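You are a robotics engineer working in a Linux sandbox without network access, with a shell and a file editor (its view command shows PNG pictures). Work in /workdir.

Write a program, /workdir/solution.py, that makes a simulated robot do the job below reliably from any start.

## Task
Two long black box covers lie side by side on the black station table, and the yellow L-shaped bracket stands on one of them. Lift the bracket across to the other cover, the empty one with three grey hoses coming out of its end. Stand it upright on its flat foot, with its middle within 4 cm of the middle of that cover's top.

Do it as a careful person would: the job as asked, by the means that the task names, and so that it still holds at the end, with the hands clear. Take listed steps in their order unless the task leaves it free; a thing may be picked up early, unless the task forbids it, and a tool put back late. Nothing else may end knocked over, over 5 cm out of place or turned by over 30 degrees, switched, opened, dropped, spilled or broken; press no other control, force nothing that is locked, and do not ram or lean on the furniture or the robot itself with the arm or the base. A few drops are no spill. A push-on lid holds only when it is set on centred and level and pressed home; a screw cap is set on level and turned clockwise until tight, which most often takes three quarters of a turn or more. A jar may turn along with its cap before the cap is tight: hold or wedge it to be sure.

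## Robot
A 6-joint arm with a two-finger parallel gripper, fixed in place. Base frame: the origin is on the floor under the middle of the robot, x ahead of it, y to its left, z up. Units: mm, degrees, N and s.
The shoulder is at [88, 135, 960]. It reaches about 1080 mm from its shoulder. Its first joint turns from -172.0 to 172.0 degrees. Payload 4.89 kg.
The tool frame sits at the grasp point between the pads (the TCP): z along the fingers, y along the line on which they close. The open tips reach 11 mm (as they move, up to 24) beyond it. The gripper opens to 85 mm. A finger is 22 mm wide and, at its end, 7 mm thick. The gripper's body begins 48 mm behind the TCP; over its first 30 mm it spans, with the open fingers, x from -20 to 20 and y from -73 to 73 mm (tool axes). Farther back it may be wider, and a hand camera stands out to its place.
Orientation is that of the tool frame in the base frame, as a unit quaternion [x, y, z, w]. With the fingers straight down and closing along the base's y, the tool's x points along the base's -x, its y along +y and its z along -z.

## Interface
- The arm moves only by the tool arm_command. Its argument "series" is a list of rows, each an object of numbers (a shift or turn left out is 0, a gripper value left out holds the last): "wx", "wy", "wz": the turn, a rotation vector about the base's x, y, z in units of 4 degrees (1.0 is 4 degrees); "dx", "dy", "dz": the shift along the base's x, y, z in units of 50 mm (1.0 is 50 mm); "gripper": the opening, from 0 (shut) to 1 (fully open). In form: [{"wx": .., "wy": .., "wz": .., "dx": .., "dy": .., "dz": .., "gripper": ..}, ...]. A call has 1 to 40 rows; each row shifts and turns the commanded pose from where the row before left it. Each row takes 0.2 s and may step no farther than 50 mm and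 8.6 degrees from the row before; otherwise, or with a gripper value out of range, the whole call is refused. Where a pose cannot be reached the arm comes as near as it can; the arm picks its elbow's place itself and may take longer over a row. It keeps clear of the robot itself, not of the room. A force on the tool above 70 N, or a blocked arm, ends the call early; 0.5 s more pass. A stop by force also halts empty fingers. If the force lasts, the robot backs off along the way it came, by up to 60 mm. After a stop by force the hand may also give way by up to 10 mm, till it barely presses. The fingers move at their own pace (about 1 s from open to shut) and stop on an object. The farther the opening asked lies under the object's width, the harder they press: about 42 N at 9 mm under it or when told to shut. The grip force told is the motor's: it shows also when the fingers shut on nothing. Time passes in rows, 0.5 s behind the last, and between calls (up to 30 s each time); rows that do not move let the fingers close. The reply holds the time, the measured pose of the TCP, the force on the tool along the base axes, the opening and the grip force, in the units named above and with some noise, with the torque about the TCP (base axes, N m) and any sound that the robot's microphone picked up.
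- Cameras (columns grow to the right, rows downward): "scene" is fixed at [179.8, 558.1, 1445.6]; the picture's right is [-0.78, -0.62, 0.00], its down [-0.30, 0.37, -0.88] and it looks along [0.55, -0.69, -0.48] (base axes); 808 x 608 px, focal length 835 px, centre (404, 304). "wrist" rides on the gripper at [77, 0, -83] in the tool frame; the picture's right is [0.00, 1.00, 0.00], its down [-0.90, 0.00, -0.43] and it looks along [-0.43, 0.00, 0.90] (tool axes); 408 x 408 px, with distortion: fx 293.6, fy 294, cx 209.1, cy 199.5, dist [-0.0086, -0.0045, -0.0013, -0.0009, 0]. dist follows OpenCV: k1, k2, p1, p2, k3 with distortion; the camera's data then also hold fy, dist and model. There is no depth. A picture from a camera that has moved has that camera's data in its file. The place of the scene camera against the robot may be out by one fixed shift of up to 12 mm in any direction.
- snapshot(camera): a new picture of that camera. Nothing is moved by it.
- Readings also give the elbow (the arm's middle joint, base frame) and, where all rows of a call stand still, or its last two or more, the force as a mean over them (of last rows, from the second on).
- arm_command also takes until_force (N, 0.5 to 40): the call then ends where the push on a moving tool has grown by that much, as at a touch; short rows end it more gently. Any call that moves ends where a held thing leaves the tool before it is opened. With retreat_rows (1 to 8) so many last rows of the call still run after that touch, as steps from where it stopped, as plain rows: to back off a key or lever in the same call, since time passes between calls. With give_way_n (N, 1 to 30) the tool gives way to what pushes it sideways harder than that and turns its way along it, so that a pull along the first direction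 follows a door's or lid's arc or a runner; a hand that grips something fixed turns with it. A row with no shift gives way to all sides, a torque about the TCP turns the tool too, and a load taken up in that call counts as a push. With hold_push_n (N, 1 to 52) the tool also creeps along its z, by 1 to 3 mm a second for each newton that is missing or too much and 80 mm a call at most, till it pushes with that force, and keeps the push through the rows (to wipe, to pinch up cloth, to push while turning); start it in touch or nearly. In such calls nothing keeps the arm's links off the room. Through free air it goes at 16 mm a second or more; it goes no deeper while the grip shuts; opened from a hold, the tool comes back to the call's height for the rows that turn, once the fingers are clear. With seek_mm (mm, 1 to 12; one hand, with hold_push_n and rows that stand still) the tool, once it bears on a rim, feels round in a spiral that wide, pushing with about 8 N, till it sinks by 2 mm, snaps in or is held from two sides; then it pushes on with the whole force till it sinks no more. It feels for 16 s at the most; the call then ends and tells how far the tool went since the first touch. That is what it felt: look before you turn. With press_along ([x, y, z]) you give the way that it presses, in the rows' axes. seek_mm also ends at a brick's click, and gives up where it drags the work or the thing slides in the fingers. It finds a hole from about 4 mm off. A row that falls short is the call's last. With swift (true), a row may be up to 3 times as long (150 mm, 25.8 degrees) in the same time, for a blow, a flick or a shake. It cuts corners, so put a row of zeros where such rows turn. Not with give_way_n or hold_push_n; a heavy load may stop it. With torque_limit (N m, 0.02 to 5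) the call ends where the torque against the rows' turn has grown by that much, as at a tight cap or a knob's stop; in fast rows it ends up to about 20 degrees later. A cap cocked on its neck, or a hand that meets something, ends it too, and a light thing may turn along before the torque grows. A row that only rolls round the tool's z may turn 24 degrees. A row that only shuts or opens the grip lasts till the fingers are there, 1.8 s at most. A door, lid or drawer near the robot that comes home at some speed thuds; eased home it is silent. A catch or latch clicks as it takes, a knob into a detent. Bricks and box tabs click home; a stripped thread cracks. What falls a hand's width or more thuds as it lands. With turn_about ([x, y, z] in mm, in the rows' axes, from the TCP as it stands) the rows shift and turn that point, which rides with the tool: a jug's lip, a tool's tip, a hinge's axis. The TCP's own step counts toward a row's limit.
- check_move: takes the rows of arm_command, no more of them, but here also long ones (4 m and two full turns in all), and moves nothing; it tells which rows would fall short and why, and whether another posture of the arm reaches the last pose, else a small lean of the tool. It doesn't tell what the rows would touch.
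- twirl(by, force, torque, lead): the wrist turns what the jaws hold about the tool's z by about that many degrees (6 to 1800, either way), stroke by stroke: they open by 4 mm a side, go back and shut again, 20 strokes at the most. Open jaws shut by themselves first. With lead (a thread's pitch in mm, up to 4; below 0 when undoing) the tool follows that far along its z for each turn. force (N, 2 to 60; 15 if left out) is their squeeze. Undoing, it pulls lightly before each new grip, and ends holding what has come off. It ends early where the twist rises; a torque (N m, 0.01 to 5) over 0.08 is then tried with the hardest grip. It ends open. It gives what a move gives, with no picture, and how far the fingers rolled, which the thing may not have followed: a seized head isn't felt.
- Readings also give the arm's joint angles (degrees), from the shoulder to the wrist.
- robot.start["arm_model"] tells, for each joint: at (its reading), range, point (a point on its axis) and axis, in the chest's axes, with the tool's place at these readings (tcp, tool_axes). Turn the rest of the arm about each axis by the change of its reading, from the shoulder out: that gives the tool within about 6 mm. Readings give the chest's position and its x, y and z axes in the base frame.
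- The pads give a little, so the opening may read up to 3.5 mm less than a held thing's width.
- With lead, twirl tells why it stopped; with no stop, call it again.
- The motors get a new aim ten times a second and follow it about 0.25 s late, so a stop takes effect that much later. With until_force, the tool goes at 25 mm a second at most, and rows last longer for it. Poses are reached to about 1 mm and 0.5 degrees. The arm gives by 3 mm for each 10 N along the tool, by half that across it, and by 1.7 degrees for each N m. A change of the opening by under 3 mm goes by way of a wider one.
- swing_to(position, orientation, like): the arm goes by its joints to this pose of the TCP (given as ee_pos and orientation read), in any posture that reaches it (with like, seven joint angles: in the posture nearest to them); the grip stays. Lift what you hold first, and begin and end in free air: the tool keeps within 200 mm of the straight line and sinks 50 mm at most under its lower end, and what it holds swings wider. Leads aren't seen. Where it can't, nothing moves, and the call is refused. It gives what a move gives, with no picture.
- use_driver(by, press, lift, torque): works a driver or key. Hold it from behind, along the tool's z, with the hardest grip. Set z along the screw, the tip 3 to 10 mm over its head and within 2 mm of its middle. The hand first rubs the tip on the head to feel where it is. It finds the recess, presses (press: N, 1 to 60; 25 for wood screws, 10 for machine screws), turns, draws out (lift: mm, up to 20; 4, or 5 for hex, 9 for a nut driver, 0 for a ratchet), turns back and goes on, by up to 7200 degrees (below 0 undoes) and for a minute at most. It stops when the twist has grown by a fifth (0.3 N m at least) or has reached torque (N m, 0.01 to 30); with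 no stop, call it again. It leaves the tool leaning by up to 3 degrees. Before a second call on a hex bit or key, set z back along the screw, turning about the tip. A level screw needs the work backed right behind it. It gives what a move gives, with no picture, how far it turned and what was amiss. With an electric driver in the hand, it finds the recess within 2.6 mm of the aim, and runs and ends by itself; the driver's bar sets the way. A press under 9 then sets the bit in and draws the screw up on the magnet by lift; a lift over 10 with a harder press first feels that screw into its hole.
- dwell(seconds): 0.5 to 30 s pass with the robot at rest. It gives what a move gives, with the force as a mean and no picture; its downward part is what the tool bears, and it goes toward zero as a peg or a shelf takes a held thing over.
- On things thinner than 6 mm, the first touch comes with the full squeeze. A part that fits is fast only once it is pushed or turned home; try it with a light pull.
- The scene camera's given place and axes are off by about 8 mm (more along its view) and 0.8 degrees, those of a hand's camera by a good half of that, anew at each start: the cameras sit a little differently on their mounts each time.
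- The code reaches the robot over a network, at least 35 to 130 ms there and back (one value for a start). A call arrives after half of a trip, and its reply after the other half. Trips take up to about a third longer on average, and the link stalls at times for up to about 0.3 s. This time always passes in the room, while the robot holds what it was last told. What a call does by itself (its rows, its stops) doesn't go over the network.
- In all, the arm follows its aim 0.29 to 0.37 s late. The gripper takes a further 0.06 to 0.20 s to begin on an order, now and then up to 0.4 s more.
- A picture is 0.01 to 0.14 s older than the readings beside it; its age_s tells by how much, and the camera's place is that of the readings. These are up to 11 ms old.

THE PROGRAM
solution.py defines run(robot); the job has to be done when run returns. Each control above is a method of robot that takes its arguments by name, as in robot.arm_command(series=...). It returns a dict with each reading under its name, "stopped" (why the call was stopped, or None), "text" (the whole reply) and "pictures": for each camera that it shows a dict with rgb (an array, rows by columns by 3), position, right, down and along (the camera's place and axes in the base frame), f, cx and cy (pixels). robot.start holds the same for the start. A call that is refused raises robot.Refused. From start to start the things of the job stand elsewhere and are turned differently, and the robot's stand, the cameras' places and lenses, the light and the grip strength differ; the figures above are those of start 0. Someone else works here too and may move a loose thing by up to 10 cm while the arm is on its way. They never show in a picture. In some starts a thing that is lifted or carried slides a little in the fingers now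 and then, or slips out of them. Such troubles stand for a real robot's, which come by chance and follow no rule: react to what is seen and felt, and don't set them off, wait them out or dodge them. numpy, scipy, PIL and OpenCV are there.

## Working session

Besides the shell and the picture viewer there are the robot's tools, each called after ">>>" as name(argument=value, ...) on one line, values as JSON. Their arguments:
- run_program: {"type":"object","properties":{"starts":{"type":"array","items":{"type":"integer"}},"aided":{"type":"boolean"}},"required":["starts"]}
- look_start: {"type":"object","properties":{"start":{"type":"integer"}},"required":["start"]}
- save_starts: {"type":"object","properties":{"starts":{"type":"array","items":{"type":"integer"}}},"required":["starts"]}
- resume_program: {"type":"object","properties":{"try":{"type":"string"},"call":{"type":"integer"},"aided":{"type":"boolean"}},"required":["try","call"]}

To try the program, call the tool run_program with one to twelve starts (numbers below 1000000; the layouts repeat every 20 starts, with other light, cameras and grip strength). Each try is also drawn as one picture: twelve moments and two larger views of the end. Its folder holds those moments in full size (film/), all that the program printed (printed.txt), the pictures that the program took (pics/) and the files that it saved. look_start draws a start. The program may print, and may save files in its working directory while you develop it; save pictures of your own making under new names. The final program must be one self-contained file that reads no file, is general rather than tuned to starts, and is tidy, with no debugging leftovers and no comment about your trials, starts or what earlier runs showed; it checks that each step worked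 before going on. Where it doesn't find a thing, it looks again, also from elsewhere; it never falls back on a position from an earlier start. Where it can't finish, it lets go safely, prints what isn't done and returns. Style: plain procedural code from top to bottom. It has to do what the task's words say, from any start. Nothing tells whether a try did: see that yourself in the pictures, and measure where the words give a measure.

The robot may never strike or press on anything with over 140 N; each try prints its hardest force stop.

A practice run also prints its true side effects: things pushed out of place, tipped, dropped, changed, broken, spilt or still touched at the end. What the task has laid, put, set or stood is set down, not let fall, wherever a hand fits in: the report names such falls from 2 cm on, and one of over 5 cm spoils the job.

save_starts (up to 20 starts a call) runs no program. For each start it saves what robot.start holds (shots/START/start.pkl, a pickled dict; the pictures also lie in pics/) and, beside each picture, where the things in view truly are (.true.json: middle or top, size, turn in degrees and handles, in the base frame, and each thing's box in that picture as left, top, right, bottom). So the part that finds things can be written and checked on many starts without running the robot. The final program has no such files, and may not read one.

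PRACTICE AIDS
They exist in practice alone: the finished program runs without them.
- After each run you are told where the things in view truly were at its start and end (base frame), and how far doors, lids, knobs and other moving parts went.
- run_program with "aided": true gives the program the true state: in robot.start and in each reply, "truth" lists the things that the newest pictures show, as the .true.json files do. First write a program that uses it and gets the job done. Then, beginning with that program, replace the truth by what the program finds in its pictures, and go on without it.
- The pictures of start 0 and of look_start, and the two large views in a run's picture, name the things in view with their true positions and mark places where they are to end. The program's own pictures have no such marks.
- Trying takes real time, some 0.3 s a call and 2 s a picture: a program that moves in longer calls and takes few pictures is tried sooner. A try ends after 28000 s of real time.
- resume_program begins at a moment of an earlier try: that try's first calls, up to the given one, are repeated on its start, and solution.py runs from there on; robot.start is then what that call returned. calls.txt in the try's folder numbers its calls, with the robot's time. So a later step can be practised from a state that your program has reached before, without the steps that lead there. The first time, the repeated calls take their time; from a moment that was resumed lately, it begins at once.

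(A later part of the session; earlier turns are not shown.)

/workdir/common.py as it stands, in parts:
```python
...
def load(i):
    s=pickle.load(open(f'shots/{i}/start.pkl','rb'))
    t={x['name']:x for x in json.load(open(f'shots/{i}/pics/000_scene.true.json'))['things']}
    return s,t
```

```bash
cd /workdir; ls runs/002_start0 runs/002_start0/pics; for i in 0 9; do grep -v -e taken runs/002_start$i/printed.txt | cut -c1-330 | head -32; done; python3 -c "
import pickle,cv2,numpy as np
ims=[]
for i in (0,9):
    L=pickle.load(open(f'runs/002_start{i}/log.pkl','rb'))
    for n,r in L:
        if n.startswith('check'): print(r)
        if n.endswith('snap'):
            im=r['pictures']['wrist']['rgb'][:,:,::-1].copy(); cv2.putText(im,n,(5,25),0,.8,(0,255,0),2); ims.append(cv2.resize(im,(330,330),interpolation=cv2.INTER_AREA))
    ims.append(ims[0]*0)
print({k:v for k,v in L[2][1].items() if k!='pictures'})
cv2.imwrite('z.png',np.vstack([np.hstack(ims[j:j+6]) for j in range(0,24,6)]))
"
```

```text
runs/002_start0:
calls.txt
film
film.png
log.pkl
pics
printed.txt
solution.py

runs/002_start0/pics:
000_scene.json
000_scene.png
000_wrist.json
000_wrist.png
002_wrist.json
002_wrist.png
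005_wrist.json
005_wrist.png
007_wrist.json
007_wrist.png
010_wrist.json
010_wrist.png
012_wrist.json
012_wrist.png
015_wrist.json
015_wrist.png
020_wrist.json
020_wrist.png
021_scene.json
021_scene.png
023_wrist.json
023_wrist.png
028_wrist.json
028_wrist.png
029_scene.json
029_scene.png
031_wrist.json
031_wrist.png
035_wrist.json
035_wrist.png
037_wrist.json
037_wrist.png
## A [] ['mean force', "joints allow a turn about the tool's z of"]
time: 2.0 | ee_pos: [540.7, 129.4, 1138.8] | orientation: [0.327, 0.944, -0.014, 0.04] | wrist_force: [-0.3, 0.6, -0.5] | mean force: [-0.04, 0.06, -0.06] | ft_torque: [-0.01, -0.01, -0.02] | gripper_width: 85.2 | grasp_force: 0.1 | joint angles: [1.0, -3.3, 0.0, 94.9, 95.4, 93.1, 39.1] | elbow: [36.8, 6.2, 1380.5] | joints allo
## B [] ['mean force', "joints allow a turn about the tool's z of"]
time: 5.7 | ee_pos: [604.5, 173.1, 1126.5] | orientation: [-0.502, 0.837, -0.111, -0.185] | wrist_force: [0.8, 0.5, 0.5] | mean force: [0.12, -0.21, 0.04] | ft_torque: [0.0, -0.01, 0.01] | gripper_width: 85.2 | grasp_force: 0.0 | joint angles: [12.0, 20.2, 0.0, 67.5, 71.1, 108.8, -47.2] | elbow: [200.4, 36.3, 1359.1] | joints al
## goal [] ['mean force', "joints allow a turn about the tool's z of"]
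time: 8.8 | ee_pos: [859.6, -29.7, 1131.1] | orientation: [-0.002, 0.985, 0.001, 0.174] | wrist_force: [0.0, -0.2, 0.1] | mean force: [0.74, 0.0, 0.22] | ft_torque: [0.0, -0.01, -0.01] | gripper_width: 85.2 | grasp_force: 0.1 | joint angles: [-13.2, 30.9, 0.0, 59.0, 109.4, 85.3, -12.6] | elbow: [275.3, -44.8, 1324.5] | joints al
## C [] ['mean force', "joints allow a turn about the tool's z of"]
time: 11.6 | ee_pos: [553.0, 103.3, 1141.5] | orientation: [-0.102, 0.995, 0.0, 0.0] | wrist_force: [-0.1, -0.6, -0.6] | mean force: [-0.79, 0.22, 0.02] | ft_torque: [0.01, 0.01, 0.03] | gripper_width: 85.2 | grasp_force: 0.0 | joint angles: [-3.6, -0.9, 0.0, 91.1, 90.2, 90.0, -15.3] | elbow: [53.7, 7.8, 1386.4] | joints allow a
## pre [] ['mean force', "joints allow a turn about the tool's z of"]
time: 15.1 | ee_pos: [530.7, 146.4, 1042.0] | orientation: [0.613, 0.76, -0.137, 0.168] | wrist_force: [0.1, 0.0, -1.3] | mean force: [-0.04, -0.17, -0.62] | ft_torque: [-0.02, 0.03, 0.0] | gripper_width: 85.2 | grasp_force: 0.0 | joint angles: [13.6, 3.0, 0.0, 105.1, 107.3, 115.1, 91.6] | elbow: [79.5, 10.0, 1385.7] | joints al
## pre2 [] ['mean force', "joints allow a turn about the tool's z of"]
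time: 17.2 | ee_pos: [535.7, 108.7, 964.2] | orientation: [0.617, 0.757, -0.134, 0.169] | wrist_force: [1.1, 0.1, -0.4] | mean force: [0.15, 0.11, -0.14] | ft_torque: [0.01, 0.01, 0.0] | gripper_width: 85.2 | grasp_force: 0.2 | joint angles: [9.1, 6.1, 0.0, 114.9, 122.4, 114.8, 87.1] | elbow: [105.5, 16.2, 1380.4] | joints allow
## touch [] ["joints allow a turn about the tool's z of", 'stopped in row 9']
time: 19.6 | ee_pos: [539.8, 96.7, 937.2] | orientation: [0.616, 0.757, -0.138, 0.167] | wrist_force: [0.0, -0.5, 0.3] | ft_torque: [0.07, 0.03, 0.04] | gripper_width: 85.2 | grasp_force: 0.2 | joint angles: [7.7, 8.4, 0.0, 116.9, 127.0, 115.0, 85.5] | elbow: [121.3, 16.4, 1381.1] | joints allow a turn about the tool's z of: [90
stopped in row 9: the force on the tool changed by as much as was asked; the commanded pose now lies on the row's line, as far along as the tool got stopped in row 9: the force on the tool changed by as much as was asked; the commanded pose now lies on the row's line, as far along as the tool got
local [-2.73604413 30.70340036 59.91892336]
## back [] ['mean force', "joints allow a turn about the tool's z of"]
time: 20.8 | ee_pos: [539.0, 97.7, 939.3] | orientation: [0.613, 0.76, -0.137, 0.168] | wrist_force: [0.6, -0.1, 0.3] | mean force: [-0.12, 0.25, 0.09] | ft_torque: [-0.01, -0.02, 0.02] | gripper_width: 85.2 | grasp_force: 0.0 | joint angles: [7.8, 8.1, 0.0, 117.0, 126.9, 115.0, 85.1] | elbow: [121.4, 17.0, 1379.2] | joints allo
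## shut [] ['mean force', "joints allow a turn about the tool's z of"]
time: 23.1 | ee_pos: [539.0, 97.7, 939.3] | orientation: [0.613, 0.76, -0.138, 0.167] | wrist_force: [0.9, -0.8, 0.1] | mean force: [0.23, 0.11, 0.32] | ft_torque: [0.16, 0.0, -0.02] | gripper_width: 21.6 | grasp_force: 42.1 | joint angles: [7.8, 8.1, 0.0, 116.9, 126.9, 115.0, 85.1] | elbow: [119.1, 14.0, 1379.1] | joints allow 
## lift [] ['mean force', "joints allow a turn about the tool's z of"]
time: 25.2 | ee_pos: [539.3, 98.9, 980.4] | orientation: [0.613, 0.76, -0.133, 0.171] | wrist_force: [1.0, -1.0, -6.6] | mean force: [-0.01, -0.12, -6.39] | ft_torque: [0.0, 0.07, -0.01] | gripper_width: 21.6 | grasp_force: 41.2 | joint angles: [7.9, 4.7, 0.0, 113.9, 121.1, 114.9, 85.2] | elbow: [93.4, 10.3, 1384.7] | joints all
## check [] ['every row is in reach']
every row is in reach  None
## check0 [] ['would fall short']
would fall short: row 1 (row 1: joint 3 at its end (1 is at the shoulder); short by 43.0 mm and 7.0 degrees; no clear posture reaches the last pose from here; it does with the tool turned by [0.0, -30.0, 0.0] degrees about the base axes)  (1 is at the shoulder); short by 43.0 mm and 7.0 degrees; no clear posture reaches the last
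## carry [] ['mean force', "joints allow a turn about the tool's z of"]
time: 30.4 | ee_pos: [995.1, -62.0, 980.1] | orientation: [0.003, 0.977, -0.004, 0.215] | wrist_force: [0.2, 0.9, -5.7] | mean force: [0.55, 0.01, -6.12] | ft_torque: [-0.07, 0.01, -0.01] | gripper_width: 21.6 | grasp_force: 41.3 | joint angles: [-13.3, 54.2, 0.0, 43.1, 121.6, 84.9, -11.9] | elbow: [396.4, -69.1, 1209.3] | joint
## down [] ["joints allow a turn about the tool's z of", 'stopped in row 13']
time: 33.6 | ee_pos: [991.8, -60.3, 939.8] | orientation: [0.0, 0.976, 0.001, 0.216] | wrist_force: [-0.2, 0.3, -5.8] | ft_torque: [-0.07, -0.05, 0.0] | gripper_width: 21.6 | grasp_force: 41.6 | joint angles: [-13.4, 54.9, 0.0, 47.9, 127.1, 84.3, -12.2] | elbow: [398.9, -73.1, 1206.3] | joints allow a turn about the tool's z of:
stopped in row 13: the force on the tool changed by as much as was asked; the commanded pose now lies on the row's line, as far along as the tool got stopped in row 13: the force on the tool changed by as much as was asked; the commanded pose now lies on the row's line, as far along as the tool got
## dwell [] ['mean force']
## A [] ['mean force', "joints allow a turn about the tool's z of"]
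time: 2.2 | ee_pos: [629.9, 143.8, 1139.0] | orientation: [0.328, 0.944, -0.014, 0.039] | wrist_force: [-0.6, -0.5, -0.4] | mean force: [-0.08, 0.19, 0.09] | ft_torque: [0.02, -0.02, 0.0] | gripper_width: 85.3 | grasp_force: 0.1 | joint angles: [2.3, 9.3, 0.0, 81.5, 94.4, 93.2, 40.5] | elbow: [127.5, 9.9, 1378.9] | joints allow 
## B [] ['mean force', "joints allow a turn about the tool's z of"]
time: 6.0 | ee_pos: [692.1, 187.2, 1126.5] | orientation: [-0.5, 0.839, -0.109, -0.183] | wrist_force: [0.5, 0.3, 0.1] | mean force: [0.24, -0.14, 0.16] | ft_torque: [0.01, -0.01, 0.01] | gripper_width: 85.3 | grasp_force: 0.0 | joint angles: [11.6, 34.2, 0.0, 46.5, 64.3, 108.6, -47.3] | elbow: [290.9, 57.7, 1314.7] | joints all
## goal [] ['mean force', "joints allow a turn about the tool's z of"]
time: 9.3 | ee_pos: [909.2, -30.1, 1131.0] | orientation: [0.002, 0.985, 0.0, 0.172] | wrist_force: [-0.3, -0.2, 1.3] | mean force: [0.55, -0.06, 0.45] | ft_torque: [0.02, -0.03, 0.03] | gripper_width: 85.3 | grasp_force: 0.1 | joint angles: [-12.3, 39.7, 0.0, 44.7, 103.8, 85.9, -11.4] | elbow: [326.6, -51.8, 1287.0] | joints al
## C [] ['mean force', "joints allow a turn about the tool's z of"]
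time: 12.2 | ee_pos: [642.6, 119.2, 1139.3] | orientation: [-0.102, 0.995, 0.002, 0.0] | wrist_force: [-0.6, -0.1, -0.7] | mean force: [-0.42, 0.08, -0.29] | ft_torque: [0.01, 0.02, -0.04] | gripper_width: 85.3 | grasp_force: 0.0 | joint angles: [-1.5, 11.9, 0.0, 77.3, 89.1, 89.8, -13.2] | elbow: [146.7, 4.4, 1376.5] | joints al
## pre [] ['mean force', "joints allow a turn about the tool's z of"]
time: 14.8 | ee_pos: [600.8, 125.3, 1044.7] | orientation: [0.31, 0.926, -0.069, 0.203] | wrist_force: [-1.0, 0.5, -0.3] | mean force: [-0.22, -0.17, 0.0] | ft_torque: [0.04, 0.02, -0.04] | gripper_width: 85.3 | grasp_force: 0.1 | joint angles: [6.4, 2.9, 0.0, 109.8, 131.1, 106.8, 40.6] | elbow: [82.4, 7.3, 1386.2] | joints allo
## pre2 [] ['mean force', "joints allow a turn about the tool's z of"]
time: 17.1 | ee_pos: [630.7, 102.7, 964.0] | orientation: [0.31, 0.925, -0.07, 0.208] | wrist_force: [-0.2, -0.4, -0.9] | mean force: [0.02, -0.1, -0.34] | ft_torque: [0.01, -0.02, -0.01] | gripper_width: 85.3 | grasp_force: 0.1 | joint angles: [3.6, 11.4, 0.0, 114.0, 145.2, 106.2, 37.8] | elbow: [146.0, 12.5, 1376.0] | joints a
## touch [] ["joints allow a turn about the tool's z of", 'stopped in row 10']
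time: 19.8 | ee_pos: [641.5, 96.1, 937.2] | orientation: [0.31, 0.926, -0.069, 0.206] | wrist_force: [0.1, 0.4, 1.2] | ft_torque: [0.0, 0.02, -0.03] | gripper_width: 85.3 | grasp_force: 0.2 | joint angles: [2.7, 14.9, 0.0, 114.4, 149.1, 105.8, 37.0] | elbow: [168.9, 11.7, 1371.7] | joints allow a turn about the tool's z of: [130
stopped in row 10: the force on the tool changed by as much as was asked; the commanded pose now lies on the row's line, as far along as the tool got stopped in row 10: the force on the tool changed by as much as was asked; the commanded pose now lies on the row's line, as far along as the tool got
local [-1.94030391 30.01279257 59.91892336]
## back [] ['mean force', "joints allow a turn about the tool's z of"]
time: 21.2 | ee_pos: [640.1, 96.6, 939.0] | orientation: [0.311, 0.925, -0.069, 0.206] | wrist_force: [1.0, -0.1, 1.1] | mean force: [-0.18, -0.09, 0.15] | ft_torque: [0.02, 0.01, 0.0] | gripper_width: 85.3 | grasp_force: 0.1 | joint angles: [2.8, 14.5, 0.0, 114.5, 148.9, 105.8, 37.1] | elbow: [165.8, 12.8, 1371.7] | joints allo
## shut [] ['mean force', "joints allow a turn about the tool's z of"]
time: 23.5 | ee_pos: [639.9, 96.7, 939.1] | orientation: [0.31, 0.925, -0.069, 0.207] | wrist_force: [-3.4, 1.6, 2.6] | mean force: [-0.53, -0.3, 0.57] | ft_torque: [0.01, 0.03, 0.04] | gripper_width: 21.6 | grasp_force: 29.6 | joint angles: [2.8, 14.5, 0.0, 114.6, 149.0, 105.8, 37.1] | elbow: [165.8, 12.8, 1371.7] | joints allo
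## lift [] ['mean force', "joints allow a turn about the tool's z of"]
time: 25.9 | ee_pos: [639.9, 96.9, 980.8] | orientation: [0.31, 0.926, -0.068, 0.203] | wrist_force: [-0.1, -0.1, -6.8] | mean force: [0.03, -0.59, -6.28] | ft_torque: [-0.04, 0.03, 0.0] | gripper_width: 21.6 | grasp_force: 30.0 | joint angles: [2.7, 10.9, 0.0, 111.4, 141.8, 105.4, 37.0] | elbow: [141.2, 12.0, 1376.9] | joints a
## check [] ['every row is in reach']
every row is in reach  None
## check0 [] ['would fall short']
would fall short: row 1 (row 1: joint 3 at its end (1 is at the shoulder); short by 83.0 mm and 8.0 degrees; no clear posture reaches the last pose from here)  (1 is at the shoulder); short by 83.0 mm and 8.0 degrees; no clear posture reaches the last pose from here) None
## carry [] ['mean force', "joints allow a turn about the tool's z of"]
time: 30.9 | ee_pos: [1041.5, -59.6, 981.3] | orientation: [-0.001, 0.976, 0.0, 0.216] | wrist_force: [1.2, 0.2, -6.2] | mean force: [0.5, 0.22, -5.74] | ft_torque: [-0.07, -0.01, -0.03] | gripper_width: 21.6 | grasp_force: 30.1 | joint angles: [-12.6, 66.2, 0.0, 19.7, 110.4, 84.6, -11.6] | elbow: [442.9, -78.9, 1134.0] | joints
## down [] ["joints allow a turn about the tool's z of", 'stopped in row 13']
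time: 34.4 | ee_pos: [1042.3, -60.1, 939.4] | orientation: [0.0, 0.976, 0.001, 0.217] | wrist_force: [-0.1, -0.5, -5.1] | ft_torque: [-0.07, -0.05, 0.01] | gripper_width: 21.6 | grasp_force: 29.9 | joint angles: [-12.7, 66.0, 0.0, 26.2, 116.8, 84.5, -11.6] | elbow: [440.0, -78.0, 1132.2] | joints allow a turn about the tool's z 
stopped in row 13: the force on the tool changed by as much as was asked; the commanded pose now lies on the row's line, as far along as the tool got stopped in row 13: the force on the tool changed by as much as was asked; the commanded pose now lies on the row's line, as far along as the tool got
## dwell [] ['mean force']
{'stopped': None, 'text': 'every row is in reach', 'every row is in reach': '', 'truth': [{'name': 'yellow bracket', 'centre': [569.0, 108.0, 970.0], 'size': [100.0, 82.0, 96.0], 'yaw': 102.0, 'tilt': 1, 'foot_top_z': [921.0, 1018.0]}, {'name': 'right black cover', 'top': [990.0, -30.0, 880.0], 'size': [120.0, 240.0], 'yaw': 0.0}, {'name': 'top chuck jaw', 'centre': [880.0, 151.0, 849.0], 'moves': 'slides', 'axis': [0.0, 0.0, -1.0], 'now': 0.0, 'shut_open': [0.0, 12.0]}], 'pictures': {}}
{'stopped': None, 'text': 'would fall short: row 1 (row 1: joint 3 at its end (1 is at the shoulder); short by 43.0 mm and 7.0 degrees; no clear posture reaches the last pose from here; it does with the tool turned by [0.0, -30.0, 0.0] degrees about the base axes)', 'would fall short': 'row 1 (row 1: joint 3 at its end (1 is at the shoulder); short by 43.0 mm and 7.0 degrees; no clear posture reaches the last pose from here; it does with the tool turned by [0.0, -30.0, 0.0] degrees about the base axes)', 'truth': [{'name': 'yellow bracket', 'centre': [569.0, 108.0, 970.0], 'size': [100.0, 82.0, 96.0], 'yaw': 102.0, 'tilt': 1, 'foot_top_z': [921.0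, 1018.0]}, {'name': 'right black cover', 'top': [990.0, -30.0, 880.0], 'size': [120.0, 240.0], 'yaw': 0.0}, {'name': 'top chuck jaw', 'centre': [880.0, 151.0, 849.0], 'moves': 'slides', 'axis': [0.0, 0.0, -1.0], 'now': 0.0, 'shut_open': [0.0, 12.0]}], 'pictures': {}}
{'stopped': None, 'text': 'every row is in reach', 'every row is in reach': '', 'truth': [{'name': 'yellow bracket', 'centre': [657.0, 122.0, 970.0], 'size': [100.0, 82.0, 96.0], 'yaw': 143.0, 'tilt': 1, 'foot_top_z': [921.0, 1018.0]}, {'name': 'right black cover', 'top': [1040.0, -30.0, 880.0], 'size': [120.0, 240.0], 'yaw': 0.0}, {'name': 'left chuck jaw', 'centre': [904.0, 151.0, 804.0], 'moves': 'slides', 'axis': [0.87, 0.0, 0.5], 'now': 0.0, 'shut_open': [0.0, 12.0]}, {'name': 'top chuck jaw', 'centre': [930.0, 151.0, 849.0], 'moves': 'slides', 'axis': [0.0, 0.0, -1.0], 'now': 0.0, 'shut_open': [0.0, 12.0]}, {'name': 'right chuck jaw', 'centre': [957.0, 151.0, 804.0], 'moves': 'slides', 'axis': [-0.87, 0.0, 0.5], 'now': 0.0, 'shut_open': [0.0, 12.0]}, {'name': 'red reject bin', 'centre': [957.0, 353.0, 819.0], 'size': [146.0, 176.0, 139.0], 'yaw': 0.0, 'tilt': 0, 'foot_top_z': [750.0, 889.0]}], 'pictures': {}}
{'stopped': None, 'text': 'would fall short: row 1 (row 1: joint 3 at its end (1 is at the shoulder); short by 83.0 mm and 8.0 degrees; no clear posture reaches the last pose from here)', 'would fall short': 'row 1 (row 1: joint 3 at its end (1 is at the shoulder); short by 83.0 mm and 8.0 degrees; no clear posture reaches the last pose from here)', 'truth': [{'name': 'yellow bracket', 'centre': [657.0, 122.0, 970.0], 'size': [100.0, 82.0, 96.0], 'yaw': 143.0, 'tilt': 1, 'foot_top_z': [921.0, 1018.0]}, {'name': 'right black cover', 'top': [1040.0, -30.0, 880.0], 'size': [120.0, 240.0], 'yaw': 0.0},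 {'name': 'left chuck jaw', 'centre': [904.0, 151.0, 804.0], 'moves': 'slides', 'axis': [0.87, 0.0, 0.5], 'now': 0.0, 'shut_open': [0.0, 12.0]}, {'name': 'top chuck jaw', 'centre': [930.0, 151.0, 849.0], 'moves': 'slides', 'axis': [0.0, 0.0, -1.0], 'now': 0.0, 'shut_open': [0.0, 12.0]}, {'name': 'right chuck jaw', 'centre': [957.0, 151.0, 804.0], 'moves': 'slides', 'axis': [-0.87, 0.0, 0.5], 'now': 0.0, 'shut_open': [0.0, 12.0]}, {'name': 'red reject bin', 'centre': [957.0, 353.0, 819.0], 'size': [146.0, 176.0, 139.0], 'yaw': 0.0, 'tilt': 0, 'foot_top_z': [750.0, 889.0]}], 'pictures': {}}
{'stopped': None, 'text': 'taken', 'taken': '', 'truth': [{'name': 'yellow bracket', 'centre': [657.0, 122.0, 928.0], 'size': [100.0, 82.0, 96.0], 'yaw': 143.0, 'tilt': 0, 'foot_top_z': [880.0, 976.0]}, {'name': 'right black cover', 'top': [1040.0, -30.0, 880.0], 'size': [120.0, 240.0], 'yaw': 0.0}, {'name': 'top chuck jaw', 'centre': [930.0, 151.0, 849.0], 'moves': 'slides', 'axis': [0.0, 0.0, -1.0], 'now': 0.0, 'shut_open': [0.0, 12.0]}, {'name': 'left chuck jaw', 'centre': [904.0, 151.0, 804.0], 'moves': 'slides', 'axis': [0.87, 0.0, 0.5], 'now': 0.0, 'shut_open': [0.0, 12.0]}]}
```

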